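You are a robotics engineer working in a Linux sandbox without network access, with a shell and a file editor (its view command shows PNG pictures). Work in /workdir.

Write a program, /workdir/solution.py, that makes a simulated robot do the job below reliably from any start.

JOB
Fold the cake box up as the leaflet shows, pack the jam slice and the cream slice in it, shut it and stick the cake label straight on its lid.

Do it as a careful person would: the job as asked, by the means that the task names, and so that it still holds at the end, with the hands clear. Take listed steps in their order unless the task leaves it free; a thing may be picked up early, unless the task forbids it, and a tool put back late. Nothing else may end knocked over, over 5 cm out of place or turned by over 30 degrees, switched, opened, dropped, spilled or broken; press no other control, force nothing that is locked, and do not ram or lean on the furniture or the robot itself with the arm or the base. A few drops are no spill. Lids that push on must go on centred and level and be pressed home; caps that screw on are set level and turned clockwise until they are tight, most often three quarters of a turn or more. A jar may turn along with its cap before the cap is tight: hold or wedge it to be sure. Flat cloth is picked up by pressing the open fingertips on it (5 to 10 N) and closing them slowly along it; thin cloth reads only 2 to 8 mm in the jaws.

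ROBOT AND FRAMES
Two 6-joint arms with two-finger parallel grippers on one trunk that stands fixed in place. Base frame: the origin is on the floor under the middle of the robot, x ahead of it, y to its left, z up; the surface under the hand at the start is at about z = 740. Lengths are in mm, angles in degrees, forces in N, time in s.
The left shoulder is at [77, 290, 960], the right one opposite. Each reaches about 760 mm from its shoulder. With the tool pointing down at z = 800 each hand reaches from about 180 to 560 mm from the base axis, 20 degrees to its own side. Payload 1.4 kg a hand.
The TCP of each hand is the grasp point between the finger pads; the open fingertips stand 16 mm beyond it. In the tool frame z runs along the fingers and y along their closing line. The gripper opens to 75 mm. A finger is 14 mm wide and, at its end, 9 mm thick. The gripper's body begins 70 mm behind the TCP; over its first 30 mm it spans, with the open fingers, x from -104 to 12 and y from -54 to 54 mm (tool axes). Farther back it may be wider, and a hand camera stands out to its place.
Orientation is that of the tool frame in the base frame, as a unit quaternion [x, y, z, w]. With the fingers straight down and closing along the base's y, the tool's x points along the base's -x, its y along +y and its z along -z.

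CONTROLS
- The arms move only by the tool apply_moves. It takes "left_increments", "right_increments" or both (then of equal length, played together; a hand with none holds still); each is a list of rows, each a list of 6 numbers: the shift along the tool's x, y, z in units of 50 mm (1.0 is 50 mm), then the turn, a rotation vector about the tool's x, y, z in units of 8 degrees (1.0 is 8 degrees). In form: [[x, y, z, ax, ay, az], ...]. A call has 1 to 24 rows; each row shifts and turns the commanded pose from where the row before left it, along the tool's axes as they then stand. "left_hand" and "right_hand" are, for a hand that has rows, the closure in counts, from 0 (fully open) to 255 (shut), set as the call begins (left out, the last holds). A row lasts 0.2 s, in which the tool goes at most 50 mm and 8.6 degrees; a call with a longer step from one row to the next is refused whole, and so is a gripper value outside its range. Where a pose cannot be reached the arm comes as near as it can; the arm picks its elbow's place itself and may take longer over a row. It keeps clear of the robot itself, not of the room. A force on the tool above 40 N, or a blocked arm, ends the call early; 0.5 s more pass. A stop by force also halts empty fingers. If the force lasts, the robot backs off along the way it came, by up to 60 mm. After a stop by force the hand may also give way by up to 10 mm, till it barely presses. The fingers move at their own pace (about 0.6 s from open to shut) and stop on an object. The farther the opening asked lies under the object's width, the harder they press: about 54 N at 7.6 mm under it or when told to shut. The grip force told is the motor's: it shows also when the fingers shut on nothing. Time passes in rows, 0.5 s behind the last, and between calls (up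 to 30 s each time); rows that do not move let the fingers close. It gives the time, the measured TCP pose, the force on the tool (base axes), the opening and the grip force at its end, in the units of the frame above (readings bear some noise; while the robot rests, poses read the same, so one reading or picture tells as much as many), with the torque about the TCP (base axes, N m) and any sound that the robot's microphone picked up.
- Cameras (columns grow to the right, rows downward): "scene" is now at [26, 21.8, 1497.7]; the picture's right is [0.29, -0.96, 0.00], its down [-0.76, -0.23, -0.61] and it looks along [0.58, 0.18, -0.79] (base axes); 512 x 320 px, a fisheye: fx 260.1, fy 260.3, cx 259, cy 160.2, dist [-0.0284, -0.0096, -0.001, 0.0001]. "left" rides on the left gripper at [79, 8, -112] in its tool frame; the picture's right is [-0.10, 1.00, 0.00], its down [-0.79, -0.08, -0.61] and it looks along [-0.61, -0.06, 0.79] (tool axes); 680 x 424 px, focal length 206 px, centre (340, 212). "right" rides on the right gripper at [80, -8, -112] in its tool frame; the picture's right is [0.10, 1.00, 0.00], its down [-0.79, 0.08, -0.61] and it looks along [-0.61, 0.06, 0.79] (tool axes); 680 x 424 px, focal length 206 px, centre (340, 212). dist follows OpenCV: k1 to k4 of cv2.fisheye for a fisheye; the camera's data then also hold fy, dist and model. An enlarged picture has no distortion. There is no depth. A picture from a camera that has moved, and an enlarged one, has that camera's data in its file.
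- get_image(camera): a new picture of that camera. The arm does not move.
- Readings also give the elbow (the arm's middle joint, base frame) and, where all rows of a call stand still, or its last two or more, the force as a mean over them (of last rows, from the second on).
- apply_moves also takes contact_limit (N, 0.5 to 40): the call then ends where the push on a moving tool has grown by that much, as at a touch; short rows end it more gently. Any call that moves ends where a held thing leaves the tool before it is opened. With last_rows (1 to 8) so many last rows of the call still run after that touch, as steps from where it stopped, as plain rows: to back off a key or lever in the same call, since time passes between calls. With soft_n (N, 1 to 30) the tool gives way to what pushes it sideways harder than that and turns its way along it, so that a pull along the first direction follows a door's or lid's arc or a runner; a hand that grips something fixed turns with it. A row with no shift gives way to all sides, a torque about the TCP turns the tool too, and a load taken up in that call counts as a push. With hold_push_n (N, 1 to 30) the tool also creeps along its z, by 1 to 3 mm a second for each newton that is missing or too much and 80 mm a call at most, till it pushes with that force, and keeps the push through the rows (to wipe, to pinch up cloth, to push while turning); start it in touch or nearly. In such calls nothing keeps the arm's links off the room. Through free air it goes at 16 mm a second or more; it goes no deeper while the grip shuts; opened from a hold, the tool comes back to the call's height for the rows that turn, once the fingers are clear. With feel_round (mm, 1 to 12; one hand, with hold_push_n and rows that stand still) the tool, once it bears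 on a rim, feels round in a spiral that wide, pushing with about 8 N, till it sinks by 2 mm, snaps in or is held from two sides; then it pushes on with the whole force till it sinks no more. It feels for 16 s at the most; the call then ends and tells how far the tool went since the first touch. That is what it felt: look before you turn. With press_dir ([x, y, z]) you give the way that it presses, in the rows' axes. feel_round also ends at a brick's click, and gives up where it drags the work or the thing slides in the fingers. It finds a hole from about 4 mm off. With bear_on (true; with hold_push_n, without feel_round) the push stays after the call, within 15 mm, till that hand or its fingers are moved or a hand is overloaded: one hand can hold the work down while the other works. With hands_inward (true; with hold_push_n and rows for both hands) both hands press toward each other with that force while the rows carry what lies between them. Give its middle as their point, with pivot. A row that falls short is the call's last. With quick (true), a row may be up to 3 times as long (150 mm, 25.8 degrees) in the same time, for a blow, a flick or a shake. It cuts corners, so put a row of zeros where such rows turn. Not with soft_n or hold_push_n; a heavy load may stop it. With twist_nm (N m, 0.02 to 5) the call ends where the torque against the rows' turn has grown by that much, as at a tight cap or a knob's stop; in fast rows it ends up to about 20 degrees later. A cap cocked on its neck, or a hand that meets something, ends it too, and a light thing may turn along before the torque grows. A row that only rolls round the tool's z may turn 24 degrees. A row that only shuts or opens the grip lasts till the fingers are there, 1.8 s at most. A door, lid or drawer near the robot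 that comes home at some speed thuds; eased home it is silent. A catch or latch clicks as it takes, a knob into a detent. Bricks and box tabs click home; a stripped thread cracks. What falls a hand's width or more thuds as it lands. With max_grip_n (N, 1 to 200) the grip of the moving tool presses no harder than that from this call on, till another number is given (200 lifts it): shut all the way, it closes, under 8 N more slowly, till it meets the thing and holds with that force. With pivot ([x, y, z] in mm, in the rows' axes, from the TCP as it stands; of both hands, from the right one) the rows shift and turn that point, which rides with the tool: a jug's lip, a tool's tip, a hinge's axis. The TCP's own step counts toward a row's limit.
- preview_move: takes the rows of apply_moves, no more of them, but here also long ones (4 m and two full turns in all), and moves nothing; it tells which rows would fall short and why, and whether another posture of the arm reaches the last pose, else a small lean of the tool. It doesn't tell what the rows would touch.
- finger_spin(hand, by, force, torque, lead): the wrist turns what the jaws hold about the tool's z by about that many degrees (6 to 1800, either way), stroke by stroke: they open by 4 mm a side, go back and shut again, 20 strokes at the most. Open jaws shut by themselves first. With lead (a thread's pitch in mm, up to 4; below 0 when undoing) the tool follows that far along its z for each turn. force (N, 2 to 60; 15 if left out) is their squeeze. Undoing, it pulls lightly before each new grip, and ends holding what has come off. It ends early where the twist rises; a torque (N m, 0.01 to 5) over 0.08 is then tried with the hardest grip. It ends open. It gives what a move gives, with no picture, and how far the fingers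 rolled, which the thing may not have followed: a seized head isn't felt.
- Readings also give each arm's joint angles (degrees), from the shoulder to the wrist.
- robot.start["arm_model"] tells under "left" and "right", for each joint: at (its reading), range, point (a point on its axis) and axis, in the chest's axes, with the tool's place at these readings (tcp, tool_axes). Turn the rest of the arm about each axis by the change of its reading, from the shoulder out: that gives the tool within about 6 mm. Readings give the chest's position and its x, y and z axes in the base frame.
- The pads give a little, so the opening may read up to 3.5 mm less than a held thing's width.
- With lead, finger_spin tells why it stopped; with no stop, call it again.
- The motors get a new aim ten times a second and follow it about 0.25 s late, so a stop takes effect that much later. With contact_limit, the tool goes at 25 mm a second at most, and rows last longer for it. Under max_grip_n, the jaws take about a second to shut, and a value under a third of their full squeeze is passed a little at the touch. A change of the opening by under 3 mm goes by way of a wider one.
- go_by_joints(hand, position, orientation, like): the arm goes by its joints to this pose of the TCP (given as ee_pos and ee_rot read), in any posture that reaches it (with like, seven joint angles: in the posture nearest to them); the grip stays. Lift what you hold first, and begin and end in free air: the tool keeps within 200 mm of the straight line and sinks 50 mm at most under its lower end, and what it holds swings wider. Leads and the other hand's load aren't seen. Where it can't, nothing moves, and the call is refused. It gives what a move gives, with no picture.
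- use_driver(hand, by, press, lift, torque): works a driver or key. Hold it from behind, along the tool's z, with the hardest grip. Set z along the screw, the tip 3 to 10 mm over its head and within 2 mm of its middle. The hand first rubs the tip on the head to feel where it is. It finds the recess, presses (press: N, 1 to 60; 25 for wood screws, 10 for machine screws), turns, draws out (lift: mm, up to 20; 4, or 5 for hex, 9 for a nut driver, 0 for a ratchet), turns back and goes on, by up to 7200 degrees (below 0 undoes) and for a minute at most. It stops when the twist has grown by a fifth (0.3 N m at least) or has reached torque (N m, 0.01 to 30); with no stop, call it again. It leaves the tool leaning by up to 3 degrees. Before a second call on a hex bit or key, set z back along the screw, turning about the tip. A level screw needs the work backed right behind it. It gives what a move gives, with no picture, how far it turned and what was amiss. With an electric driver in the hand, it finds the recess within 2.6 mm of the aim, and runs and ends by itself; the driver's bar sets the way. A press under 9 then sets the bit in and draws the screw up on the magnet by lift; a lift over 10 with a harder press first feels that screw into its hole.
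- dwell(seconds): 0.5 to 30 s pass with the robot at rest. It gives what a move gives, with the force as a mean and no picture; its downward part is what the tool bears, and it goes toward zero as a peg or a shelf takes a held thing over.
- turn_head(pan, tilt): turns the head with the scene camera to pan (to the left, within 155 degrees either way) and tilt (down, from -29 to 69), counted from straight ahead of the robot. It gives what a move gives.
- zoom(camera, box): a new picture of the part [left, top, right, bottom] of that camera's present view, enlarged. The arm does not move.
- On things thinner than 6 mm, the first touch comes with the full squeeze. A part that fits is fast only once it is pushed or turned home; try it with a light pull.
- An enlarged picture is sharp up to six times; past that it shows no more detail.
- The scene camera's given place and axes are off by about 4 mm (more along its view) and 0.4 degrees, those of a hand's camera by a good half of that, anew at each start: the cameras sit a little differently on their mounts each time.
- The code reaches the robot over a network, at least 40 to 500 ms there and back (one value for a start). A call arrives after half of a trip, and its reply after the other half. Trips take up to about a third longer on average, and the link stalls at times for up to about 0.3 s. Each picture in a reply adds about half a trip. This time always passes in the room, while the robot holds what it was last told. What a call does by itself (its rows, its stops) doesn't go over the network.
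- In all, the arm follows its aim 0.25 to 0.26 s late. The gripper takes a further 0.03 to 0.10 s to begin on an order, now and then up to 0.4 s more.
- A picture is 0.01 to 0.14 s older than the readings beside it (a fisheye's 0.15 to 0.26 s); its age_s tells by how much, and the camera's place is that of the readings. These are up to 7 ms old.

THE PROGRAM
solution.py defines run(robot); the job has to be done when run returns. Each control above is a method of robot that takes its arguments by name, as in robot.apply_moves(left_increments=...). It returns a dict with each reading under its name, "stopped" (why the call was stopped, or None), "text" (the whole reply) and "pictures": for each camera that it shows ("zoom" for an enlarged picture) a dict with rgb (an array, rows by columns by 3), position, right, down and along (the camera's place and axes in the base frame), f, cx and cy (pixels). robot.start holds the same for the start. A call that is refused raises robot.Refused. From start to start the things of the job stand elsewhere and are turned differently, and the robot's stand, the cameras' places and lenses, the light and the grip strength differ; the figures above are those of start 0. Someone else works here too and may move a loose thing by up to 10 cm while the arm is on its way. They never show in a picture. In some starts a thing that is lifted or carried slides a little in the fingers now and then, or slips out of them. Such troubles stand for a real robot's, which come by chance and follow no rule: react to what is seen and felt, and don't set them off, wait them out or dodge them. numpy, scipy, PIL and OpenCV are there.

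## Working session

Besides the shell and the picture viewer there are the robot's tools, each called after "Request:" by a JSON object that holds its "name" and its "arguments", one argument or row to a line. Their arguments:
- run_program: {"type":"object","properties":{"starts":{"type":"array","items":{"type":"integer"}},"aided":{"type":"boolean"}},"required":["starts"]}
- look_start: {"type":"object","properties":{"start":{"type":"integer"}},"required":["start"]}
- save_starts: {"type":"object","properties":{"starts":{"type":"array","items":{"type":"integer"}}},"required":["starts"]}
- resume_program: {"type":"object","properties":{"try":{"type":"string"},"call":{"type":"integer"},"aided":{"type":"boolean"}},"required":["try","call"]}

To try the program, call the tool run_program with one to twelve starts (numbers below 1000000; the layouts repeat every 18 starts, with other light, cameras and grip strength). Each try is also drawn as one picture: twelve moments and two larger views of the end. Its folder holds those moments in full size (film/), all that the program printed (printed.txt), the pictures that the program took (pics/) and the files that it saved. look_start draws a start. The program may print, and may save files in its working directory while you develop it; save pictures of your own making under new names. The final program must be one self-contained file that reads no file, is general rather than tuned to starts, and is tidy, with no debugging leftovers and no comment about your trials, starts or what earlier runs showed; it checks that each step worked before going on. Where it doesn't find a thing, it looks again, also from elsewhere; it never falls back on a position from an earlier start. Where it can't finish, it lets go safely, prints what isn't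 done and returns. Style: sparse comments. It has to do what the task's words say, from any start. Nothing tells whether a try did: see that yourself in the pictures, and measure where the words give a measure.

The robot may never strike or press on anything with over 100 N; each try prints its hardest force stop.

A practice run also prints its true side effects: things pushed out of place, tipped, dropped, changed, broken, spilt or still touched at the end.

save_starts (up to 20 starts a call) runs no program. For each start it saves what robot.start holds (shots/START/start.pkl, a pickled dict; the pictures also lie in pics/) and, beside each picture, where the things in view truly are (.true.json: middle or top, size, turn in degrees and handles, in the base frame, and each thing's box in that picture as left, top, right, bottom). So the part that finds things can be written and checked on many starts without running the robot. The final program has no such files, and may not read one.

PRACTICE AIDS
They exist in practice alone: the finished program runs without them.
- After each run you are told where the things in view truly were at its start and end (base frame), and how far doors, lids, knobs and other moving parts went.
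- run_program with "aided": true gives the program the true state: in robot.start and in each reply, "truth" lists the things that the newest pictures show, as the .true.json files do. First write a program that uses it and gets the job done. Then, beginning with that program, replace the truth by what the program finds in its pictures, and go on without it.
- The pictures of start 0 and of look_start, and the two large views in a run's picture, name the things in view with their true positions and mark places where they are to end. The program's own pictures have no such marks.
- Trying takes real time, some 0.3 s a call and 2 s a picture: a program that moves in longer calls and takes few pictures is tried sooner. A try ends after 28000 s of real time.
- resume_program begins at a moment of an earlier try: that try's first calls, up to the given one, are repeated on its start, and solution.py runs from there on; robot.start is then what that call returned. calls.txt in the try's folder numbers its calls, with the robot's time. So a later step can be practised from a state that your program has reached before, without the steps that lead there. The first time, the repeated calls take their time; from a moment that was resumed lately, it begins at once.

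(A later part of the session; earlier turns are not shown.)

```bash
cd /workdir; cat dev/f2.py
```

```text
'# ---- creasing the blank'
def release(b,h):
    """Lets go of what the hand holds or pins down, by the way noted for it."""
    before,gap,after=b.exits.pop(h)
    if before: b.go(h,*before); b.grip(h,gap)
    b.go(h,25,*after)
def pin(b,h,P,R,N,side,up=80):
    """Holds the card down at P with the force N."""
    spot=(0,8*side,16); b.go(h,tip(P+Z*70,R,spot),35,tip(P+Z*6,R,spot),gap=0); b.settle(h); unmoved(b); peek(b,h)
    b.exits[h]=((),0,[tip(P,R,spot,-Z*3),tip(P+Z*8,R,spot),45,tip(P+Z*up,R,spot)]); b.go(h,15,tip(P,R,spot,-Z*4),tip(P,R,spot,-Z*N))
def against(b,h,*way,share=.6,turn=8.5):
    """One hand works while the other, which pins the card, pushes back."""
    p,R,F,spot=b.aim[OTHER[h]]
    b.path(**{h:way,OTHER[h]:[(p,R,Z*F[2]-w[2]*(share,share,0),spot) for w in way if not np.isscalar(w)]},turn=turn)
def arc(hinge,out,camera,spot=-8):
    """Way points round a hinge: angle, radius, height, the tool's lean, and forces inward, down and onward."""
    R=frame(-Z,camera); spot=(0,spot*np.sign(R[:,1]@out),16)
    def point(a,r,up=0,lean=-3,inward=0,down=0,onward=0):
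        d=out*cosd(a)+Z*sind(a)
        return tip(hinge+d*r+Z*up,rot(cross(Z,out),lean)@R,spot,-d*inward-Z*down+(Z*cosd(a)-out*sind(a))*onward)
    return point
def lift(b,h,f,L,*then,push=7):
    """Raises a flat panel of length L by pushing on its edge."""
    b.go(h,f(0,L+8,65),35,f(0,L+8,5),gap=0); b.settle(h,2); peek(b,h); edge=f(0,L,0,-3,push+1,4)
    against(b,h,8,f(0,L+8,0,-3,0,5),f(0,L,0,-3,3,5),edge,edge,5,f(6,L,0,-3,push),f(12,L,0,-1,push),8,f(20,L,0,7,push),f(30,L,0,18,push),*[f(*p) for p in then],turn=6)
def side_flap(b,h,v):
    """Creases the inner wall on this hand's side; it then stands upright and serves as a handle."""
    W,U,Vv=look(b,*HANDS); k=np.sign(Vv[0]); U,Vv=U*k,Vv*k; s=SIDE[h]; g=OTHER[h]; end='r' if s*k>0 else 'l'; R=frame(-Z,-Vv); L=55.3
    touch(b,end+'ow',end+'wt',end+'iw'); tell(b,end+'ow',end+'wt',end+'iw')
    b.move(**{h:tip(W(k*s*215,k*v,110),R),g:tip(W(k*s*20,k*v,110),rot(Vv,-s*30)@R)})
    pin(b,g,W(k*s*98,k*v,1.5),rot(Vv,-s*48)@R,11,s); b.expect(**{end+'wt':(70,30),end+'iw':(4,8)})
    shut_jaws,wide,half=(arc(W(k*s*138,k*v,0),s*U,-Vv,spot) for spot in(-8,29,24)); a=41; lift(b,h,shut_jaws,L,(a,L,0,30,4.5))
    for _ in range(3):
        short=TABLE+34-b.at(h)[2]
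        if short<1.2: break
        a+=1.6*short; against(b,h,8,shut_jaws(a,L,0,34,4))
    st(b,'lift',h); against(b,h,15,shut_jaws(27,L+13,0,18))
    '# the inner finger keeps the outer wall down, so that the right crease takes the bend'
    b.go(h,25,wide(0,L+10,22,6),wide(0,L+10,5,2.5),gap=58); b.settle(h); st(b,'rest',h)
    meet=((0,L+8,0,2.2,0,4),(0,L,0,2.2,2,4),(0,L,0,2.2,6,3),(0,L,0,2.2,6,3)); rise=((18,L,0,20,4.5),(24,54,0,32,3.5),(30,52,0,44,2.5),(37,46,0,53,1.5))
    against(b,h,8,*[wide(*p) for p in meet],5,wide(6,L,0,4,6),wide(12,L,0,11,5),8,*[wide(*p) for p in rise],turn=6)
    b.go(h,8,half(42,32,0,55,1.5,0,1),half(44,18,0,55,2,0,2),gap=48); st(b,44,h)
    over=((62,19,0,55,-1,0,2.5),(85,22,0,55,-1.5,0,2.5),(104,25,0,55,-1.5,0,3),(120,26,0,55,-1.5,0,3),(129,26,0,57,-1,0,3)); b.go(h,8,*[half(*p) for p in over])
    b.go(h,15,shut_jaws(132,36,0,56,0,0,3),gap=0); b.go(h,8,shut_jaws(144,31,0,48,0,0,4),shut_jaws(155,26,0,42,0,0,6)); st(b,155,h)
    b.go(h,15,*[shut_jaws(*p) for p in((140,28,0,42),(110,32,0,38),(70,45,0,30))],30,shut_jaws(65,90,0,20)); touch(b,**{end+'wt':78,end+'iw':4}); release(b,g); st(b,'flap',h)
    confirm(b,*HANDS,**{end+'wt':48})
def lid_wing(b,h):
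    W,U,Vv=look(b,*HANDS); s=SIDE[h]; g=OTHER[h]; hinge=h[0]+'lw'; R=rot(Vv,-s*35)@rot(U,12)@frame(-Z,-Vv); f=arc(W(s*77.3,148,0),s*U,-Vv); r=34
    touch(b,hinge); tell(b,hinge,'l')
    b.move(**{h:f(0,52,70),g:tip(W(-s*5,123,80),R)}); pin(b,g,W(s*4,123,1.5),R,12,s); b.expect(**{hinge:(90,35)})
    rise=((45,44,0,26,5,0,.5),(58,44,0,35,4,0,1),(70,42,0,35,3,0,1.5),(85,38,0,35,2,0,2),(100,r,0,33,1,0,2)); lift(b,h,f,44.1,*rise,push=6); st(b,95,h)
    b.go(h,8,f(120,r,0,30,0,0,2),f(145,r,0,33,0,0,3),f(163,r,2,33,0,4)); st(b,173,h); force=4
    for _ in range(3):
        high=b.at(h)[2]-TABLE-5.6
        if high<1: break
        force+=1.5+.3*high; b.go(h,8,f(167,r,2,33,0,force),hold=1); st(b,round(force),h)
    b.go(h,15,f(130,r,0,30),f(85,r+3,0,20),30,f(75,75,0,10)); touch(b,**{hinge:90}); release(b,g); st(b,'wing',h)
    confirm(b,*HANDS,**{hinge:74})
def start_front(b):
    """Raises the front wall a little; it is creased hard once the back wall is done."""
    W,U,Vv=look(b,*HANDS); f=arc(W(-22,-46,0),-Vv,-U); R=rot(U,-35)@frame(-Z,-U); touch(b,'fw'); tell(b,'fw','lfe','rfe')
    b.move(left=tip(W(-22,40,100),R),right=f(0,60,90)); pin(b,'left',W(-22,22,1.5),R,16,1); b.expect(fw=(40,18),lfe=(-10,10),rfe=(-10,10))
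    lift(b,'right',f,52,(45,52,0,28,6,0,1),(58,52,0,40,4,0,2),(70,48,0,42,3,0,3),(78,45,0,42,1,0,4)); st(b,75,'right')
    b.go('right',15,f(50,50,0,42),f(30,64,0,35),30,f(50,100,0,10)); touch(b,fw=42); release(b,'left'); st(b,'front','right'); confirm(b,*HANDS,fw=22)
def tuck_flap(b):
    W,U,Vv=look(b,*HANDS); f=arc(W(-22,187.6,0),Vv,-U); R=frame(-Z,-U); touch(b,'tf'); tell(b,'bw','l','tf')
    b.move(left=f(0,55,65),right=tip(W(-22,-10,85),rot(U,20)@R)); pin(b,'right',W(-22,138,1.5),rot(U,35)@R,16,-1); b.expect(tf=(50,22))
    rise=((45,46,0,26,6,0,1),(58,46,0,35,4,0,2),(70,44,0,35,3,0,3),(85,40,0,35,2,0,4),(100,36,0,33,1,0,5),(112,35,0,30,0,0,6)); lift(b,'left',f,46.4,*rise); st(b,110,'left')
    b.go('left',12,f(80,38,0,25),f(45,44,0,25),25,f(40,80,5,25)); release(b,'right'); touch(b,tf=58); confirm(b,*HANDS,tf=28)
def back_wall(b):
    """Leads the lid by its tuck flap so that the back wall creases hard and the lid stays bent back."""
    W,U,Vv=look(b,*HANDS); h='left'; R=frame(-Z,-U); start=np.cumsum([b.A[n] for n in('bw','l','tf')]); e=slant(Vv); tell(b,'fw','bw','l','tf','rbe')
    def f(wall,lid,flap,push=0,onward=0,r=22):
        P=W(-22,46,.7)+52*e(wall)+89.6*e(lid)+r*e(flap)
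        return tip(P,rot(U,flap-90)@rot(Vv,-15)@R,F=-push*e(lid)+onward*e(lid+90))
    def lead(*way):
        against(b,h,18,*[f(*p) for p in way],share=.5,turn=7); touch(b,'tf','l',bw=min(way[-1][0],162),l=way[-1][1]-way[-1][0],tf=way[-1][2]-way[-1][1]); st(b,way[-1],h)
    b.move(left=f(*start,r=85),right=tip(W(-22,-10,105),rot(U,20)@R)); pin(b,'right',W(-26,-16,1.5),rot(U,33)@R,18,-1); touch(b,'tf','l')
    b.go(h,f(*start,r=62),gap=24); b.settle(h); peek(b,h); b.go(h,15,f(*start)); b.grip(h,0,35); st(b,'grip',h)
    b.expect(bw=(72,20),l=(-58,15),tf=(46,8),lbe=(-22,12),rbe=(-22,12))
    if start[0]<30:
        lead((15,22,60,-2,1),(35,47,72,-2,1),(58,70,88,-2,1),(78,88,96,-1,1)); lead((65,65,82,-1,0),(45,35,55,0,-1),(35,12,36,2,-1)); lead((48,2,36,5))
    lead((65,0,45,6),(90,8,55,7,-1),(112,22,66,8,-1)); lead((135,40,74,9,-1),(155,50,78,11,-1)); lead(*[(165,56,76,14,0)]*3)
    lead((155,50,80,7),(135,40,84,4),(112,22,92,2),(95,0,100,2)); lead((92,20,100),(90,45,100,0,1))
    b.grip(h,30); b.go(h,f(90,40,95,r=65)); touch(b,bw=76,l=-58,tf=50,lbe=-22,rbe=-22); release(b,'right'); st(b,'back',h); confirm(b,*HANDS,bw=60)
def front_wall(b):
    W,U,Vv=look(b,*HANDS); a=max(b.A['fw'],25); h='right'; f=arc(W(-32,-46,0),-Vv,-U); R=rot(U,-9)@frame(-Z,-U); touch(b,'fw'); tell(b,'fw','lfe','rfe','bw','l')
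    over=[tip(W(-62,v,z),rot(Vv,-12)@R) for v,z in((120,170),(40,165))]; b.path(left=[*over,tip(W(-32,14,105),R)],right=[f(a-12,75,10,48)])
    pin(b,'left',W(-32,24,1.5),R,16,1,105); b.exits['left'][2].extend(over[::-1]); b.expect(fw=(85,15),lfe=(-32,8),rfe=(-32,8))
    b.go(h,15,f(a-12,52,0,48),8,f(a,44,0,48,0,0,1),f(max(a,65),41,0,48,0,0,3),f(95,40,0,48,0,0,5),f(120,40,0,48,0,0,6)); st(b,120,h)
    b.go(h,8,f(145,40,0,46,0,0,7),f(170,40,6,44,0,8),f(170,40,6,44,0,14),hold=2); st(b,168,h)
    b.go(h,15,f(160,40,6,44,0,5),f(130,40,0,46),f(85,42,0,46),30,f(75,80,0,40)); touch(b,fw=88,lfe=-36,rfe=-36); release(b,'left'); st(b,'front',h); confirm(b,*HANDS,fw=76)
'# ---- moving the blank about'
def handle_at(b,end):
    """Where along the box open jaws come down round the upright inner wall."""
    top=b.A[end+'wt']
    return np.clip(137.9+4.7*cosd(top)+38*cosd(top+b.A[end+'iw']),130,165)
def track(b,start,goal,A):
    """Places and axes of the box on its way, kept between the robot and the leaflet."""
    P=np.vstack(corners(A)); way=[]
    for t in np.linspace(0,1,9):
        O=start[0]+(goal[0]-start[0])*t; B=rot(Z,start[1]+(goal[1]-start[1])*t); x=P@B[0]
        if 0<t<1: O[0]=max(min(O[0],b.table['foot']-x.max()),180-x.min())
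        way.append((O,B))
    return way
def slide_box(b,h,s,goal):
    """Slides the box to a place and turn, by the inner wall at its right (s = 1) or left end."""
    look(b,*HANDS); way=track(b,(b.O,goal[1]+turned(heading(b.B)-goal[1])),goal,b.A); u=handle_at(b,'r' if s>0 else 'l'); touch(b,'riw','liw'); tell(b)
    def f(O,B,up=0,u=141):
        toward=np.sign((shoulder(h)-O-B[:,0]*s*141)@B[:,0])
        for lean in range(0,22,3):
            Q=B@rot(Y,toward*lean)@rot(X,18*(b.A['bw']>30)); w=tip(O+B@V(s*u,0,2)+Q@Z*(26+up),Q@frame(-Z,-s*SIDE[h]*Y))
            if slack(h,*w[:2])>8: break
        return w
    b.go(h,f(*way[0],50,u),f(*way[0],32,u),gap=45); b.settle(h); unmoved(b); peek(b,h); b.go(h,15,f(*way[0],0,u)); b.grip(h,0,20); b.O,b.B=way[-1]; touch(b,*PANELS)
    b.go(h,35,*[f(*w) for w in way[1:]],turn=7,hold=1); b.grip(h,45); touch(b); b.go(h,f(*way[-1],55)); st(b,'carried',h); look(b,*HANDS)
    if norm(b.O-goal[0])>28 or abs(turned(heading(b.B)-goal[1]))>12: raise Upset('the box did not follow the hand')
def feeder_points(b):
    P,yaw=b.things[LABEL]
    return P+V(*[(u,v,0) for u in np.linspace(-60,60,5) for v in np.linspace(-35,108,5)])@rot(Z,yaw).T
def first_hand(b):
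    """The hand with more room at its side flap."""
    O,B=b.O,b.B; feeder=(feeder_points(b)-O)@B
    if B[0,1]<0 or((feeder[:,0]<335)&(abs(feeder[:,1]-15)<130)).any(): return 'left'
    room={h:slack(h,*tip(O+B@V(s*175,-18,30),B@rot(Y,s*52)@frame(-Z,-Y))[:2]) for h,s in SIDE.items()}
    return 'right' if room['left']<min(3,room['right']) else 'left'
def stages(b):
    """Where the blank lies for the flaps, for the walls and for the rest."""
    feeder=feeder_points(b); edge=b.table['edge']
    def place(x,y,yaw,near,far,right,depth):
        x=min(x,b.table['foot']-depth); close=feeder[(feeder[:,0]>x-near)&(feeder[:,0]<x+far),1]
        return V(x,max([y,*close+right]),TABLE),yaw
    return [place(max(315,edge+14),-10,-90,110,140,325,238),place(max(355,edge+70),-70,0,130,90,260,160),place(max(360,edge+70),-10,-90,130,240,280,180)]
def free_room(b,stops,hands):
    """The table's points in steps of 5 mm, and how far each is from where the blank and the left hand will be."""
    def block(u0,u1,v0,v1): return V((u0,v0,0),(u1,v0,0),(u1,v1,0),(u0,v1,0))
    k=np.sign(b.B[0,1]); flaps=((b.O,b.B*(k,k,1)),(stops[-3][0],rot(Z,-90))); taken=[stops[-2][0]+block(-60,60,187,285)]
    taken+=[O+block(-290,0,-50,100)@B.T for h,(O,B) in zip(hands,flaps) if h=='left']
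    for start,goal in zip([(b.O,heading(b.B))]+stops,stops): taken+=[O+P@B.T for O,B in track(b,start,goal,{}) for P in corners({})]
    free=np.ones((200,200),np.uint8)
    for P in taken: cv2.fillConvexPoly(free,np.round((P[:,:2]+(0,300))/5).astype(np.int32),0)
    return *np.meshgrid(np.arange(0,1000.,5),np.arange(-300,700.,5)),cv2.distanceTransform(free,cv2.DIST_L2,5)*5
'# ---- the slices'
def slice_grip(turn,lean): return rot(Z,turn)@rot(Y,-lean)@DOWN
def in_reach(P,R):
    P=V(*P[:2],TABLE+7)
    return all(slack('left',*tip(P+Z*z,R)[:2])>6 for z in(0,55)) and not on_deck(*tip(P,R)[:2])
def grasps(P,yaw,leans,skews=(0,)):
    """The turns and leans with which the left hand can take a slice, the best first."""
    turns=[t for skew in skews for t in sorted(turned(yaw+skew+k) for k in(0,180)) if abs(t+25)<120]
    return [(turn,lean) for lean in leans for turn in turns if in_reach(P,slice_grip(turn,lean))]
def check_grip(b,name):
    if not 32<b.gap('left')<50: del b.exits['left']; raise Upset(f'the {name} is not in the fingers')
def take_slice(b,name,choices):
    if not choices: raise Upset(f'the {name} is out of reach')
    h='left'; R=slice_grip(*choices[0]); P=V(*b.things[name][0][:2],TABLE+7); touch(b,'base','low','lwt','liw'); note('  take',name,P,choices[0])
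    b.go(h,tip(P+Z*90,R),tip(P+Z*45,R),gap=68); b.settle(h); still_there(b,h,name); b.go(h,15,tip(P,R)); b.grip(h,0,8)
    b.exits[h]=((25,tip(P+Z*90,R),tip(P+Z*8,R),tip(P,R)),68,[tip(P+Z*90,R)]); b.go(h,35,tip(P+Z*55,R)); note('  gap',b.gap(h)); check_grip(b,name)
    return choices[0]
def make_room(b,name,x,y,room,least=55):
    """Sets the slice down elsewhere if it is in the blank's way, or lies badly for packing."""
    P,yaw=locate(b,name); other=b.things[SLICES[name==SLICES[0]]][0]
    if room.flat[np.hypot(x-P[0],y-P[1]).argmin()]>least and grasps(P,yaw,(20,)): return
    barred=(x<max(b.table['edge']+55,310))|(x>540)|(y<100)|(y>min(b.table['wall']-100,470))|(np.hypot(x-other[0],y-other[1])<105)
    k=(np.minimum(room,75)-.05*np.hypot(x-400,y-330)-1e3*barred).argmax(); Q=V(x.flat[k],y.flat[k],TABLE+7)
    turn,lean=take_slice(b,name,grasps(P,yaw,(0,15,25,35,45))+grasps(P,yaw,(15,25,35,45),(15,-15,30,-30,40,-40)))
    turn=max((0,-25,25,-50,-75,-100),key=lambda t:in_reach(Q,slice_grip(t,lean))); R=slice_grip(turn,lean); note('  to',Q,turn,'room',room.flat[k])
    b.go('left',35,tip(Q+Z*55,R)); check_grip(b,name); b.exits['left']=((35,tip(Q+Z*8,R),tip(Q,R),tip(Q,R)),68,[48,tip(Q+Z*90,R)]); release(b,'left'); b.things[name]=(Q+Z*20,turn)
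    if norm((locate(b,name)[0]-Q)[:2])>35: raise Upset(f'the {name} is not where it was put')
def bring_over(b,h,way):
    """Carries what the hand holds over the box; again if the box is moved meanwhile."""
    start=b.aim[h]
    for _ in range(3):
        W,U,Vv=look(b); b.go(h,35,*way(W,Vv))
        if not moved(b): return W
        b.go(h,35,*way(W,Vv)[::-1],start)
    raise Upset('the box does not stay in place')
def in_box(b,name):
    at=(locate(b,name)[0]-b.O)@b.B; note('  in box',at)
    return abs(at[0])<68 and abs(at[1])<28
def pack(b,name,u):
    h='left'; b.stow(h); look(b,'right')
    if in_box(b,name): return
    lean=take_slice(b,name,grasps(*b.things[name],(20,28,12),(0,10,-10,25,-25)))[1]; touch(b); p,R=b.aim[h][:2]; b.go(h,35,(p+Z*30,R))
    def way(W,Vv): return [tip(W(*P),slice_grip(heading(b.B)+90,lean)) for P in((-190,-8,95),(u,2,88),(u,2,66))]
    Q=bring_over(b,h,way)(u,2,8.5); R=slice_grip(heading(b.B)+90,lean); check_grip(b,name); b.settle(h,2); peek(b,h)
    b.go(h,15,tip(Q+Z*6,R)); b.settle(h); b.exits[h]=((8,tip(Q,R),tip(Q,R)),50,[tip(Q+Z*90,R)]); note('  down',b.gap(h)); release(b,h); peek(b,h); b.things[name]=(Q+Z*20,heading(b.B)+90)
    if not in_box(b,name): raise Upset(f'the {name} is not in the box')
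'# ---- setting up the tray'
def hold_front(b,h,u,lean=39,down=9,angle=88,x=None):
    """Takes the front wall and presses the box down by it; with x, draws the box there first."""
    if h in b.exits: return
    W,U,Vv=look(b,*HANDS); start=min(b.A['fw'],90); s=SIDE[h]; touch(b,'fw'); tell(b,'fw','bw')
    def f(a,back=0,down=0):
        R=rot(U,90-a)@rot(Vv,s*lean)@frame(-Z,s*U)
        return tip(b.O+b.B@V(s*u,-46-28*cosd(a),28*sind(a))-R[:,2]*back+Z*back*.3,R,F=-Z*down)
    b.go(h,f(start,65),f(start,32),gap=30); b.settle(h); unmoved(b); peek(b,h); b.go(h,15,f(start)); b.grip(h,0,30)
    if x: b.O=V(x,*b.O[1:]); touch(b,*PANELS); b.go(h,20,f(start)); b.settle(h,2); touch(b,'fw')
    b.exits[h]=([f(angle-1)],24,[f(angle-2,35),f(angle-2,70)]); b.expect(fw=(87,2.5)); b.go(h,10,f(start,0,4),f(angle,0,down),turn=4); touch(b,fw=angle-2); st(b,'held',h)
def finger_depth(R,n,height):
    """How far the shut fingers stand out from their tip's middle along n, up to this height above it."""
    P=V(*[(x,y*(8+.3*d),-d) for d in range(0,50,3) for x in(7.5,-7.5-.84*d) for y in(1,-1)])@R.T
    return (P[P[:,2]<height]@n).max()
def ear(b,h,wall):
    """Sweeps the ear of the front ('f') or back ('b') wall round into the box."""
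    hold_front(b,OTHER[h],47 if h=='right' else 44); W,U,Vv=look(b,h); s=SIDE[h]; t=1 if wall=='b' else -1; hinge=h[0]+wall+'e'; a=min(b.A[hinge],-10); upright=b.A[wall+'w']; Q=rot(U,t*(upright-90))
    touch(b,**{wall+'w':upright,hinge:a}); tell(b,wall+'w',hinge,h[0]+'lw','l')
    def f(a,roll,near,out,z,r,force=0,up=0):
        d,n=(Q@(s*U*cosd(x)-t*Vv*sind(x)) for x in(a,a+90)); R=expm(cross(Z,s*U*out-Vv*near))@frame(-Z,s*U*sind(roll)-Vv*cosd(roll))
        P=W(s*83.3,t*46,.7)+d*r+Q@Z*z-n*(.8+finger_depth(R,n,43-z))-R[:,2]*up
        return tip(P,R,F=n*force+Z*(20<a<130 and force>0))
    if wall=='f':
        first=(a-18,55,5,7,24,28); half=((a+5,55,7,10,24,28,.5),(0,55,14,20,24,28,1),(30,50,18,21,24,28,1.5),(60,35,20,14,24,28,1.5),(90,15,19,5,24,28,1.7))
        rest=((120,12,15,3,25,28,1.7),(148,14,8,2,27,28,2),(175,16,3,1,27,28,2.5)); off=((150,14,8,2,27,28),(115,12,15,3,25,28),(80,15,19,5,24,28),(62,20,19,7,26,28))
    else:
        z=20 if upright>82 else 13; first=(a-13,112,-10,33,25,35); half=((a+5,104,-8,30,25,33,.5),(10,80,0,22,26,30,1),(40,45,15,16,26,30,1.7),(68,10,27,14,25,32,2.2),(95,-15,33,14,24,33,2.5))
        rest=((122,-22,36,10,z+2,33,2.7),(148,-15,38,4,z,33,2.7),(174,0,38,0,z,32,2.7)); off=((150,-15,38,4,z,33),(115,-22,36,10,z+2,33),(80,-5,30,14,24,33),(62,10,27,14,26,32))
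    b.go(h,f(*first,up=70),f(*first,up=32),gap=0); b.settle(h); peek(b,h); b.go(h,15,f(*first)); b.expect(**{hinge:(88,35)}); touch(b,wall+'w',hinge); st(b,'at',h)
    if wall=='b' and h=='right': b.expect(bw=(62,10),lbe=(-10,8))
    b.go(h,12,*[f(*p) for p in half]); st(b,90,h); b.go(h,10,*[f(*p) for p in rest],hold=1); st(b,170,h)
    b.go(h,15,*[f(*p) for p in off]); touch(b,wall+'w',hinge,**{hinge:88}); b.go(h,25,f(*off[-1],up=60)); peek(b,h); st(b,'ear',h); touch(b); confirm(b,h,**{hinge:68})
def hold_back(b,h):
    """Stands the back wall upright by the ear at the end that is still flat."""
    W,U,Vv=look(b,h); s=SIDE[h]; start,bent=b.A['bw'],b.A[h[0]+'be']; touch(b,bw=start,**{h[0]+'be':bent})
    def along(a): return s*U*cosd(a)-Vv*sind(a)
    def f(angle,bent=-10,up=0,down=0):
        R=rot(U,max(angle-90,(angle-90)*.4))@rot(cross(Z,along(-10)),24)@frame(-Z,along(-10))
        return tip(W(s*83.3,46,.7)+rot(U,angle-90)@(along(bent)*27+Z*24)-R[:,2]*up,R,F=-Z*down)
    b.go(h,f(start,bent,70),f(start,bent,35),gap=36); b.settle(h); peek(b,h); b.go(h,15,f(start,bent)); touch(b,'bw',h[0]+'be'); b.go(h,f(start+3),gap=14); b.grip(h,0,45); st(b,'ear held',h)
    b.exits[h]=([f(85)],24,[f(85,up=35),f(85,up=70)]); b.expect(bw=(86,2.5)); touch(b,'bw',h[0]+'be',bw=86)
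    b.go(h,6,f(82,down=5),f(97,down=9),turn=4,hold=2); st(b,'upright',h); b.go(h,6,f(86,down=4),turn=4,hold=1); st(b,'eased',h)
def start_side(b,h):
    """Pulls the outer wall off the table by the inner wall."""
    W,U,Vv=look(b,h); s=SIDE[h]
    def f(a,lean,up=0):
        Q=rot(Vv,-s*lean)
        return tip(W(s*(85.6+53*cosd(a)),-8,53*sind(a))+Q@Z*(24+up),Q@rot(U,15)@frame(-Z,-Vv))
    R=f(0,-6)[1]; P=W(s*handle_at(b,h[0]),-8,24); touch(b,*[h[0]+n for n in('ow','wt','iw')]); b.go(h,tip(P+Z*65,R),tip(P+Z*38,R),gap=42); b.settle(h); peek(b,h); b.go(h,15,tip(P,R)); b.grip(h,0,25)
    touch(b,*[h[0]+n for n in('fe','be','ow','wt','iw')]); b.go(h,12,f(0,0),f(20,5),f(40,10),f(58,12)); st(b,'pull',h); b.go(h,15,f(40,12),f(25,12)); b.grip(h,30); b.go(h,25,f(25,0,25))
def side_wall(b,h):
    """Raises the outer wall, rolls the inner wall over the ears and pinches its tab into the slot."""
    g=OTHER[h]; hold_front(b,g,47 if h=='right' else 44); W,U,Vv=look(b,h); s=SIDE[h]; start=b.A[h[0]+'ow']; tell(b,'fw','bw',*[h[0]+n for n in('fe','be','ow','wt','iw')])
    def f(u,z,lean,gap,inward=0,down=0):
        return tip(W(s*u,-4,z),rot(Vv,s*lean)@rot(U,22)@frame(-Z,-Vv),(0,-s*gap/2,16),-s*U*inward-Z*down)
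    def outside(a,push): return f(86.3+52.3*cosd(a),52.3*sind(a)-11,0,75,push,-1)
    def expect(**hinges): b.expect(**{h[0]+n:prior for n,prior in hinges.items()})
    if start<15: start_side(b,h); b.go(h,25,f(168,82,0,75))
    b.go(h,25,f(150,78,0,75),f(147,62,0,75),gap=75); peek(b,h); b.go(h,25,f(147,8,0,75)); st(b,'free',h); expect(ow=(88,3),wt=(90,5),iw=(80,8),fe=(89,2),be=(89,2))
    b.go(h,7,outside(22,0),outside(22,4),outside(40,4),outside(58,3),outside(75,2)); st(b,75,h); b.go(h,8,f(92,42,0,75,1),f(88,42,20,75),f(88,43,45,75)); st(b,'tilt',h)
    b.go(h,f(88,43,45,40),gap=40,hold=1); b.go(h,8,f(88,40,0,40,0,1),f(88,26,0,40,0,2),f(88,3,0,40,0,4),f(88,2,0,40,0,7),hold=1); st(b,'down',h)
    clicks=b.clicks; b.exits[h]=([f(86.5,3,0,6,0,1)],18,[20,f(92,40,0,18),40,f(92,90,0,18)])
    for gap in(28,18,11):
        b.go(h,4,f(87,3,0,gap,0,2),gap=gap,hold=2); st(b,gap,h)
        if gap==18 and h=='right':
            touch(b,'fw','bw',**{'r'+n:88 for n in('ow','wt','iw')}); release(b,g); hold_back(b,g); touch(b,*[h[0]+n for n in('fe','be','ow','wt','iw')]); st(b,gap,h)
    for force in(5,8,3,6):
        if b.clicks>clicks: break
        b.go(h,5,f(87,13,0,11),gap=11); b.grip(h,0,force); st(b,'pinch',h)
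        for down in(4+force,8+force):
            if b.clicks==clicks: b.go(h,4,f(86.5,3,0,6,0,down),hold=3); st(b,'slide',h)
        b.go(h,f(86.5,3,0,6,0,1))
    b.exits[h]=([b.aim[h]],*b.exits[h][1:]); touch(b,*[h[0]+n for n in('fe','be','ow','wt','iw')],**{h[0]+n:90 for n in('fe','be','ow','wt','iw')}); release(b,h); peek(b,h); st(b,'side',h)
    if h=='right': touch(b,'bw','lbe'); release(b,g)
    if b.clicks>clicks: expect(ow=(89.5,2),wt=(93,3),iw=(86,3))
    else: expect(ow=(75,15),iw=(70,15))
    touch(b); confirm(b,*[k for k in HANDS if k not in b.exits],**{h[0]+'ow':80,h[0]+'iw':70})
def wing_in(b,h):
    """Pushes the lid's wing back upright if it has been knocked outward."""
    hinge=h[0]+'lw'; b.expect(**{hinge:(90,12)}); W,U,Vv=look(b,h); s=SIDE[h]; e=slant(Vv); wall=b.A['bw']; lid=wall+b.A['l']; tell(b,hinge,'l','bw')
    def f(a,r):
        P=W(s*(78+r*cosd(a)),46,0)+52*e(wall)+52*e(lid)+e(lid+90)*r*sind(a)
        return tip(P,rot(Vv,s*24)@rot(U,12)@frame(-Z,-Vv),(0,-8*s,16))
    if b.A[hinge]<85:
        touch(b,hinge); b.go(h,25,f(62,62),f(52,38),gap=0); b.settle(h); b.go(h,8,f(75,31),f(92,30),f(108,30),hold=1); st(b,'wing in',h)
        b.go(h,15,f(85,31),f(60,40),30,f(62,75)); st(b,'wing',h); confirm(b,h,**{hinge:76})
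'# ---- the lid and its label'
def follow(b,h,bias,across,*way,gap=None):
    """Goes through the way points and makes up, across the given axis, for what the load holds the fingers back."""
    for p,R,F,spot in way:
        for _ in range(4):
            b.go(h,8,(p+bias,R,F,spot),turn=5,gap=gap); miss=p+R@V(*spot)-b.at(h); miss-=across*(miss@across); bias=np.clip(bias+.8*miss,-25,25)
            if norm(miss)<1.6: break
        st(b,np.round(b.B.T@bias)[1:],h)
    return bias
def shut_lid(b):
    """Bends the tuck flap in, wedges the lid's corner between the fingers and leads it down into the box."""
    look(b,*HANDS); h='left' if b.O[1]>15 else 'right'; s=SIDE[h]; hold_front(b,OTHER[h],42,42,4,87,max(350,b.table['edge']+60))
    W,U,Vv=look(b,h); e=slant(Vv); hinge=W(s*36,46,.7)+52*e(b.A['bw']); lid,flap=b.A['bw']+b.A['l'],b.A['tf']; tell(b,'fw','bw','l','tf','llw','rlw')
    def tool(lean): return rot(U,lean)@rot(Vv,s*15)@frame(-Z,s*U)
    far=np.sign(tool(0)[:,1]@Vv)
    def edge(lid,flap,lean,force=0,shift=0): return tip(hinge+89.6*e(lid)+46.4*e(lid+flap)+shift,tool(lean),(7.5,-far*33,7),-force*e(lid))
    def push(lid,flap,lean,force):
        outer=8*(lid+flap<180+lean); P=hinge+89.6*e(lid)+(29+outer)*e(lid+flap)-.75*e(lid+flap+90)
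        return tip(P,tool(lean),(7.5,-far*(22+outer),16),-force*e(lid))
    def wedge(lid,flap,lean,force,shift=0):
        behind=max(lid-90-lean,0); r=28*cosd(behind)/sind(behind+270+lean-lid-flap); P=hinge+89.6*e(lid)+1.4*e(lid+flap/2-90)+r*e(lid+flap)+Vv*shift
        return tip(P,tool(lean),(7.5,-far*14,16),e(lid+90)-force*e(lid))
    def press(lid,lean,gap,force,up=0): return tip(hinge+Vv*4+62*e(lid)-.75*e(lid+90)+Z*up,tool(lean),(7.5,far*gap/2,16),-Z*force)
    touch(b,'tf','l'); b.go(h,edge(lid,flap,28,0,Vv*20+Z*35),30,edge(lid,flap,28,0,Vv*20-Z*4),gap=44); bias=follow(b,h,np.zeros(3),U,edge(lid,flap,28,0,Vv*8)); peek(b,h)
    b.expect(l=(95,30),tf=(85,15),llw=(88,5),rlw=(88,5))
    bias=follow(b,h,bias,U,edge(lid+3,flap+2,28,1),edge((lid+55)/2,(flap+70)/2,28,1.5),edge(53,71,24,2.5),push(64,87,15,3),push(73,101,6,3.5),push(80,110,-2,4))
    bias=follow(b,h,bias,U,wedge(85,112,-7,4.5),gap=28); touch(b,'fw',l=-3,tf=112); release(b,OTHER[h]); b.aside(OTHER[h]); touch(b,'tf','l','llw','rlw'); glance(b)
    down=((98,114,-8,4.5),(112,116,-3,4),(125,117,10,3,1),(137,118,22,2.5,2),(147,118,30,2,3),(156,114,30,2,4)); bias=follow(b,h,bias,U,*[wedge(*p) for p in down]); touch(b,'tf','l','llw','rlw',l=68,tf=105); glance(b)
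    for lid,lean,gap,force in((160,20,36,2),(163,8,54,2),(172,-5,62,3),(180,-5,62,4)): bias=follow(b,h,bias,U,press(lid,lean,gap,force),gap=gap); touch(b,'tf','l',l=88,tf=90)
    p,*rest=press(180,-5,62,7); b.go(h,6,(p+bias,*rest),hold=2); st(b,'home',h)
    b.go(h,6,press(180,-5,62,0),press(180,-5,62,0,12),30,press(180,-5,62,0,70)); st(b,'shut',h); confirm(b,*HANDS,l=82)
def stick_label(b):
    """Bows the label between the fingers, lays it on the lid and presses it on."""
    h='right'; b.stow(h); look(b,'left'); P,yaw=locate(b,LABEL); along=rot(Z,yaw)[:,1]; R=frame(-Z,-along); P=P-along*24
    b.go(h,tip(P+Z*60,R),tip(P+Z*25,R),gap=62); b.settle(h,2); still_there(b,h,LABEL)
    b.go(h,tip(P+Z*12,R),10,tip(P-Z*6,R)); b.settle(h,2); b.grip(h,49); b.go(h,2,tip(P-Z*10,R),gap=43,hold=2); b.grip(h,38,rows=2)
    b.go(h,8,tip(P+Z*8,R),25,tip(P+Z*40,R)); peek(b,h); touch(b,'l')
    W=bring_over(b,h,lambda W,Vv:[tip(W(22,-24,z),frame(-Z,-Vv)) for z in(115,80)]); R=frame(-Z,-b.B[:,1]); Q=W(22,-24,54.5)
    b.settle(h,2); peek(b,h); b.go(h,8,tip(Q,R),tip(Q,R,F=-Z*2)); b.grip(h,48,rows=2); b.grip(h,58,rows=2); b.go(h,10,tip(Q+Z*30,R)); peek(b,h)
    for v in(0,-24,24):
        Q=W(22,v,54.5); b.go(h,tip(Q+Z*12,R),gap=12,hold=2); b.go(h,8,tip(Q,R),tip(Q,R,F=-Z*5),hold=2); b.go(h,15,tip(Q+Z*12,R))
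    b.go(h,tip(Q+Z*70,R)); W=look(b,*HANDS)[0]; score,P,yaw=find(b.sight.c,LABEL,W(22,0,53),40,heading(b.B))
    note('  label',round(score,2),(P-b.O)@b.B,round(yaw-heading(b.B),1))
    if score<.5: raise Upset('the label is not on the lid')
    if abs(yaw-heading(b.B))>10: raise Undone('the label sits crooked')
```

```bash
cd /workdir; cat dev/f3.py; cat dev/dbg.py; cat dev/mk.py; cat lg.sh; cat dev/mp.py; cat dev/lb.py; cat dev/off.py
```

```text
'# ---- the job'
def back_off(b):
    """Lets go with both hands, the working one first, and moves them aside."""
    for h in sorted(HANDS,key=lambda h:h in b.exits):
        with suppress(Upset,b.robot.Refused):
            p,R=b.pose(h)
            if h in b.exits: release(b,h)
            elif p[2]<TABLE+150: b.go(h,(p,R)); b.grip(h,b.gap(h)+22); b.go(h,20,(p-R[:,2]*40,R),(p-R[:,2]*40+Z*40,R))
    for h in HANDS:
        with suppress(Upset,b.robot.Refused): b.aside(h)
def attempt(b,step,*args):
    for _ in range(3):
        before=dict(b.prior); note('==',step.__name__,*[a for a in args if np.isscalar(a)])
        try: return step(b,*args)
        except(Upset,b.robot.Refused) as upset: trouble=str(upset); dev_upset(b,step,upset)
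        '# the hinges now stand somewhere between where they were and where they should be'
        for hinge,(mean,spread) in b.prior.items(): b.prior[hinge]=((2*mean+before[hinge][0])/3,max(spread,abs(mean-before[hinge][0])/3.5))
        back_off(b)
    raise Undone(trouble)
def fold_box(b):
    attempt(b,calibrate)
    for name in(LABEL,*SLICES): attempt(b,locate,name)
    stops=stages(b); first=first_hand(b); second=OTHER[first]; moves=[(first,SIDE[first])]
    if b.B[0,1]<0:
        '# the lid points at the robot: each hand turns the blank half of the way'
        stops.insert(0,(np.maximum(stops[1][0],(380,-np.inf,0)),0)); second='left'; moves=[('left',1),('right',1)]
    room=free_room(b,stops,(first,second)); note(stops,first)
    for name in sorted(SLICES,key=lambda n:b.things[n][0][0]): attempt(b,make_room,name,*room)
    attempt(b,side_flap,first,-18 if b.O[0]>345 else 18)
    for move,stop in zip(moves,stops): attempt(b,slide_box,*move,stop)
    attempt(b,side_flap,second,18)
    for h in('right','left'): attempt(b,lid_wing,h)
    attempt(b,slide_box,'right',1,stops[-2])
    for step in(start_front,tuck_flap,back_wall,front_wall): attempt(b,step)
    attempt(b,slide_box,'right',1,stops[-1])
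    for h in('right','left'): attempt(b,ear,h,'b'); attempt(b,ear,h,'f'); attempt(b,side_wall,h)
    attempt(b,wing_in,'left'); back_off(b)
def pack_slices(b):
    for name,u in zip(SLICES,(33,-31)): attempt(b,pack,name,u)
def shut_box(b): attempt(b,wing_in,'right'); attempt(b,shut_lid)
def label_box(b): attempt(b,stick_label)
def run(robot):
    b=Bot(robot); parts={'folding the box':fold_box,'packing the slices':pack_slices,'shutting the box':shut_box,'sticking the label on':label_box}
    try:
        for name in list(parts): parts[name](b); del parts[name]
    except Undone as trouble: print(f'Not done: {", ".join(parts)} ({trouble})')
    back_off(b)
import sys,pickle,time,contextlib,traceback
np.set_printoptions(precision=1,suppress=True,linewidth=200)
note=print
STD=('clock','left_','right_','chest','head pan','left joints','right joints')
class D:
    n=0; hist=[]; marks=[]; ang={}; names=(); reply={}; d=None; upsets=[]; t0=time.time()
def truth(): return {t['name'].replace('cake box ',''):t for t in D.reply.get('truth',[])}
def world(P): O0,Q,Ot=D.d; return O0+Q@(V(*P)-Ot)
def dev_call(b,name,kw,r):
    D.n+=1; D.reply=r; ex=[l[:200] for l in r['text'].split('\n') if l and not l.startswith(STD+('stops so far',)) and l!='taken' and 'times; it has' not in l]
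    if ex: print(f'  [{D.n}]',ex)
    D.ang.update({''.join(w[0] for w in n.split()):t['now'] for n,t in truth().items() if 'now' in t})
    if 'cake box' in truth(): D.box=truth()['cake box']
    D.hist.append((D.n,name,kw,dict(b.cmd),{k:v for k,v in r.items() if k!='pictures'},{k:{a:x for a,x in v.items() if a!='rgb'} for k,v in r.get('pictures',{}).items()}))
def dev_lean(b,h,lean): pass
def dev_plan(b,ways,kw): pass
def touch(b,*a,**k): pass
def tell(b,*names): D.names=names
def mark(b,tag): D.marks.append((D.n,tag,dict(b.prior),b.O,b.B))
def dev_frame(b):
    t=getattr(D,'box',None)
    if t: D.d=(b.O,b.B@rot(Z,-t['yaw']),V(*t['centre'][:2],740)); print('CAL',D.n,b.O-D.d[2],round(heading(D.d[1]),2))
def dev_look(b,best):
    q,O,B,A,_=best; mark(b,sys._getframe(2).f_code.co_name); t=truth().get('cake box'); D.marks[-1]+=(q,O,B,dict(A))
    if t and D.d: Bt=D.d[1]@rot(Z,t['yaw']); print(D.n,f'LOOK q{q:.2f}',(Bt.T@(O-world((*t['centre'][:2],740))))[:2],round(logm(Bt.T@B)[2],1),f"tilt{t['tilt']}" if t.get('tilt') else '',*[f'{h}{D.ang.get(h,0):.0f}{A[h]-D.ang.get(h,0):+.0f}' for h in HINGES if abs(A[h]-D.ang.get(h,0))>3.5])
    else: print(D.n,f'LOOK q{q:.2f}',O[:2],round(heading(B),1),*[f'{h}{A[h]:.0f}' for h in HINGES if abs(A[h])>5])
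def dev_stray(b,n): mark(b,'stray'); print(D.n,'STRAY',n)
def dev_found(b,name,score,P,yaw):
    t=truth().get(name); mark(b,'found '+name)
    print(D.n,'FOUND',name,round(score,2),P,round(yaw),*(((P-world(t['centre']))[:2],round((yaw-t['yaw']-heading(D.d[1])+90)%180-90,1)) if t and D.d else()))
def dev_upset(b,step,e): D.upsets.append(f'{step.__name__}@{D.n}: {e}'); print(D.n,'UPSET',step.__name__,e)
def peek(b,h):
    if PEEK: b.call('get_image',camera=h); mark(b,'peek '+h+' '+sys._getframe(1).f_code.co_name)
def glance(b): b.scene(b.O+b.B@V(0,55,20)); mark(b,'glance')
def load(b,h):
    q=ik(h,*b.read(h))[0]; qc=ik(h,*b.cmd[h])[0]; p,R,J,_=fk(h,q); return np.linalg.solve(J.T,STIFFNESS*np.radians(qc-q)*1000)[:3]
def st(b,t,h):
    c=truth().get('cake box',{}); T={''.join(w[0] for w in n.split()) for n,x in truth().items() if 'now' in x}
    print(D.n,int(b.last['clock']),t,*[f'{n}={D.ang[n]:.0f}'+'?'*(n not in T) for n in D.names if n in D.ang],'|',*[int(x) for x in c.get('centre',())[:2]],c.get('yaw',''),c.get('tilt') or '',np.round((b.at(h)-b.O)@b.B).astype(int),np.round(b.B.T@load(b,h)).astype(int))
job=run; BOTS=[]; bot_init=Bot.__init__
def keep(s,r): bot_init(s,r); BOTS.append(s)
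Bot.__init__=keep
def run(robot):
    err=''
    with open('log.txt','w',buffering=1) as f,contextlib.redirect_stdout(f):
        try: job(robot)
        except Exception as e: err=repr(e)[:100]+' '+' '.join(f'{t.name}:{t.lineno}' for t in traceback.extract_tb(e.__traceback__)[1:7]); print(traceback.format_exc())
    b=BOTS[0]; pickle.dump(D.hist,open('hist.pkl','wb')); pickle.dump((D.marks,b.error,dict(eye=b.eye,d=D.d,pink=b.pink,mount=b.mount,table=b.table,things=b.things)),open('marks.pkl','wb'))
    print(D.n,int(b.last['clock']),err,*D.upsets,*[l for l in open('log.txt') if l.startswith('Not done')],sep='; ')
"""python3 dev/mk.py [dev|peek|final]"""
import ast,sys,re,io,tokenize
mode=sys.argv[1] if sys.argv[1:] else 'dev'
src=''.join(open(f'/workdir/dev/f{i}.py').read() for i in range(4))
if mode!='final':
    open('/workdir/solution.py','w').write(src+f'PEEK={mode=="peek"}\n'+open('/workdir/dev/dbg.py').read()); compile(open('/workdir/solution.py').read(),'s','exec'); sys.exit()
DEV=re.compile(r'dev_\w+|note|st|peek|touch|tell|glance')
class Strip(ast.NodeTransformer):
    def visit_Expr(s,n):
        if isinstance(n.value,ast.Call) and isinstance(n.value.func,ast.Name) and DEV.fullmatch(n.value.func.id): return None
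        return s.generic_visit(n)
    def visit_Name(s,n): n.id={'V':'vec','Vv':'V'}.get(n.id,n.id); return n
    def visit_arg(s,n): n.arg={'Vv':'V'}.get(n.arg,n.arg); return n
    def visit_FunctionDef(s,n):
        n.name={'V':'vec'}.get(n.name,n.name); return s.generic_visit(n)
tree=Strip().visit(ast.parse(src))
for n in ast.walk(tree):
    if getattr(n,'body',None)==[]: raise SystemExit(f'empty body at {n.lineno}')
WIDTH=120
def wrap(line):
    if len(line)<=WIDTH or line.lstrip().startswith(('"""','#')): return [line]
    indent=len(line)-len(line.lstrip()); toks=[]
    try:
        for t in tokenize.generate_tokens(io.StringIO(line.strip()+'\n').readline): toks.append(t)
    except tokenize.TokenError: pass
    depth=0; cuts=[]; fs=0
    for t in toks:
        if t.type==tokenize.FSTRING_START: fs+=1
        if t.type==tokenize.FSTRING_END: fs-=1
        if fs: continue
        if t.string in('(','[','{'): depth+=1; cuts.append((t.end[1]+indent,depth+.8))
        elif t.string in(')',']','}'): depth-=1
        elif depth and t.string==',': cuts.append((t.end[1]+indent,depth))
        elif depth and t.string in('for','if','else','and','or'): cuts.append((t.start[1]+indent,depth-.2))
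        elif depth and t.string in('+','-','|','&') and line[t.end[1]+indent]==' ': cuts.append((t.start[1]+indent,depth+.4))
    out=[]; at=0; pad=''
    while len(pad)+len(line[at:].lstrip() if at else line)>WIDTH:
        ok=[(d-2.2*(c-at)/WIDTH,c) for c,d in cuts if c>at+(12 if at else indent+8) and len(pad)+c-at<=WIDTH]
        if not ok: print('LONG',line); break
        c=min(ok)[1]; out.append(pad+(line[at:c].strip() if at else line[:c].rstrip())); at=c; pad=' '*(indent+(8 if line.rstrip().endswith(':') else 4))
    return out+[pad+line[at:].strip() if at else line]
lines=[]
for node in tree.body:
    text=ast.unparse(ast.Module([node],[])) if node is tree.body[0] else ast.unparse(node); block=isinstance(node,(ast.FunctionDef,ast.ClassDef)); comment=text.startswith("'# ") or text.startswith('"# ')
    kind='block' if block else 'comment' if comment else 'import' if isinstance(node,(ast.Import,ast.ImportFrom)) else 'doc' if node is tree.body[0] else 'plain'
    if lines:
        if last=='comment': lines+=['']*(1 if kind=='plain' else 2)
        elif 'block' in(kind,last) or comment: lines+=['','']
        elif kind!=last or text=='import cv2': lines+=['']
    last=kind
    for l in text.split('\n'):
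        m=re.fullmatch(r'''(\s*)(?:"""|'|")(# .*?)(?:"""|'|")''',l)
        if m: l=m[1]+m[2]
        if not l.strip() and lines and lines[-1].rstrip().endswith(':'): continue
        lines+=wrap(l)
text='\n'.join(lines)+'\n'
def bare(t): return ast.dump(ast.parse(re.sub(r'''(?m)^\s*(?:"""|'|")?# .*\n''','',t)))
assert bare(text)==bare(ast.unparse(tree)+'\n')
open(sys.argv[2] if sys.argv[2:] else '/workdir/solution.py','w').write(text); print(len(lines),'lines')
#!/bin/bash
# lg.sh RUN 'regex' [starts...]
r=$1; p=$2; shift; shift
for d in $( [ $# = 0 ] && ls -d runs/${r}_start* || for s in "$@"; do echo runs/${r}_start$s; done); do echo "== ${d#*_}"; grep -E "$p" $d/log.txt | cut -c1-${W:-125} | sed 's/  */ /g; s/\[ /[/g; s/\.0 / /g'; done
# montage of program pictures by call number: python3 dev/mp.py cols width RUN/START:n,n,n ...
import sys,pickle,cv2,numpy as np
exec(open('/workdir/dev/off.py').read())
cols,w=map(int,sys.argv[1:3]); T=[]
for a in sys.argv[3:]:
    r,ns=a.split(':'); P=pictures('/workdir/runs/'+r.replace('/','_start'))
    for n in map(int,ns.split(',')):
        n=max(k for k in P if k<=n); im=cv2.imread(P[n]['file']+'.png'); im=cv2.resize(im,(w,w*im.shape[0]//im.shape[1]),interpolation=cv2.INTER_AREA); cv2.putText(im,f'{r} {n}',(4,16),0,.5,(0,255,255),1); T.append(im)
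H=max(t.shape[0] for t in T); T=[np.pad(t,((0,H-t.shape[0]),(0,0),(0,0))) for t in T]
while len(T)%cols: T.append(T[0]*0)
cv2.imwrite('/workdir/pics/m.png',np.vstack([np.hstack(T[i:i+cols]) for i in range(0,len(T),cols)]))
# label trace: python3 dev/lb.py RUN/START
import sys,pickle
exec(''.join(open(f'/workdir/dev/f{i}.py').read() for i in range(1))); np.set_printoptions(precision=1,suppress=True)
for a in sys.argv[1:]:
    run='/workdir/runs/'+a.replace('/','_start'); H=pickle.load(open(run+'/hist.pkl','rb')); marks,err,mem=pickle.load(open(run+'/marks.pkl','rb'))
    n0=[m[0] for m in marks if m[1]=='found cake label'][1]; print(a); O0,Q,Ot=mem['d'] or(0,np.eye(3),0); t0=None
    for n,name,kw,cmd,r,pics in H:
        if n0<n<n0+int(33) and 'right_ee_pos' in r:
            p,R=V(*r['right_ee_pos']),Rotation.from_quat(r['right_ee_rot']).as_matrix(); q=ik('right',p,R)[0]; q=q-PLAY*np.tanh((ik('right',*cmd['right'])[0]-q)/.3); p,R=true_pose('right',q,err['right']); p=p+R[:,2]*16
            t=[t for t in r.get('truth',[]) if t['name']=='cake label']
            print(n,int(r['clock']),p,'lean',np.degrees(R[2,:2]),'gap',r['right_finger_gap'],*(((O0+Q@(V(*t[0]['centre'])-Ot)-p)@R,t[0]['yaw'],t[0].get('tilt'),t[0].get('size')) if t else()),r['stopped'] or '')
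import json,glob,sys,pickle
def load(f):
    c=json.load(open(f+'.json')); c={k:(np.array(v) if isinstance(v,list) else v) for k,v in c.items()}; c['rgb']=cv2.imread(f+'.png')[...,::-1].copy(); return c
def shot_truth(s):
    T={}
    for f in glob.glob(f'/workdir/shots/{s}/pics/*.true.json'):
        for t in json.load(open(f))['things']: T[t['name']]=t
    return T
def pictures(run):
    hist=pickle.load(open(run+'/hist.pkl','rb')); files=sorted(f[:-4] for f in glob.glob(run+'/pics/*.png') if '/000_' not in f); out={}; last=None; k=0
    for n,name,kw,cmd,r,pics in hist:
        if 'left_ee_pos' in r: last=r
        if pics: out[n]=dict(n=n,cam=kw.get('camera'),zoom=name=='zoom',file=files[k],last=last,truth=r.get('truth',[]),cmd=cmd); k+=1
    return out
```

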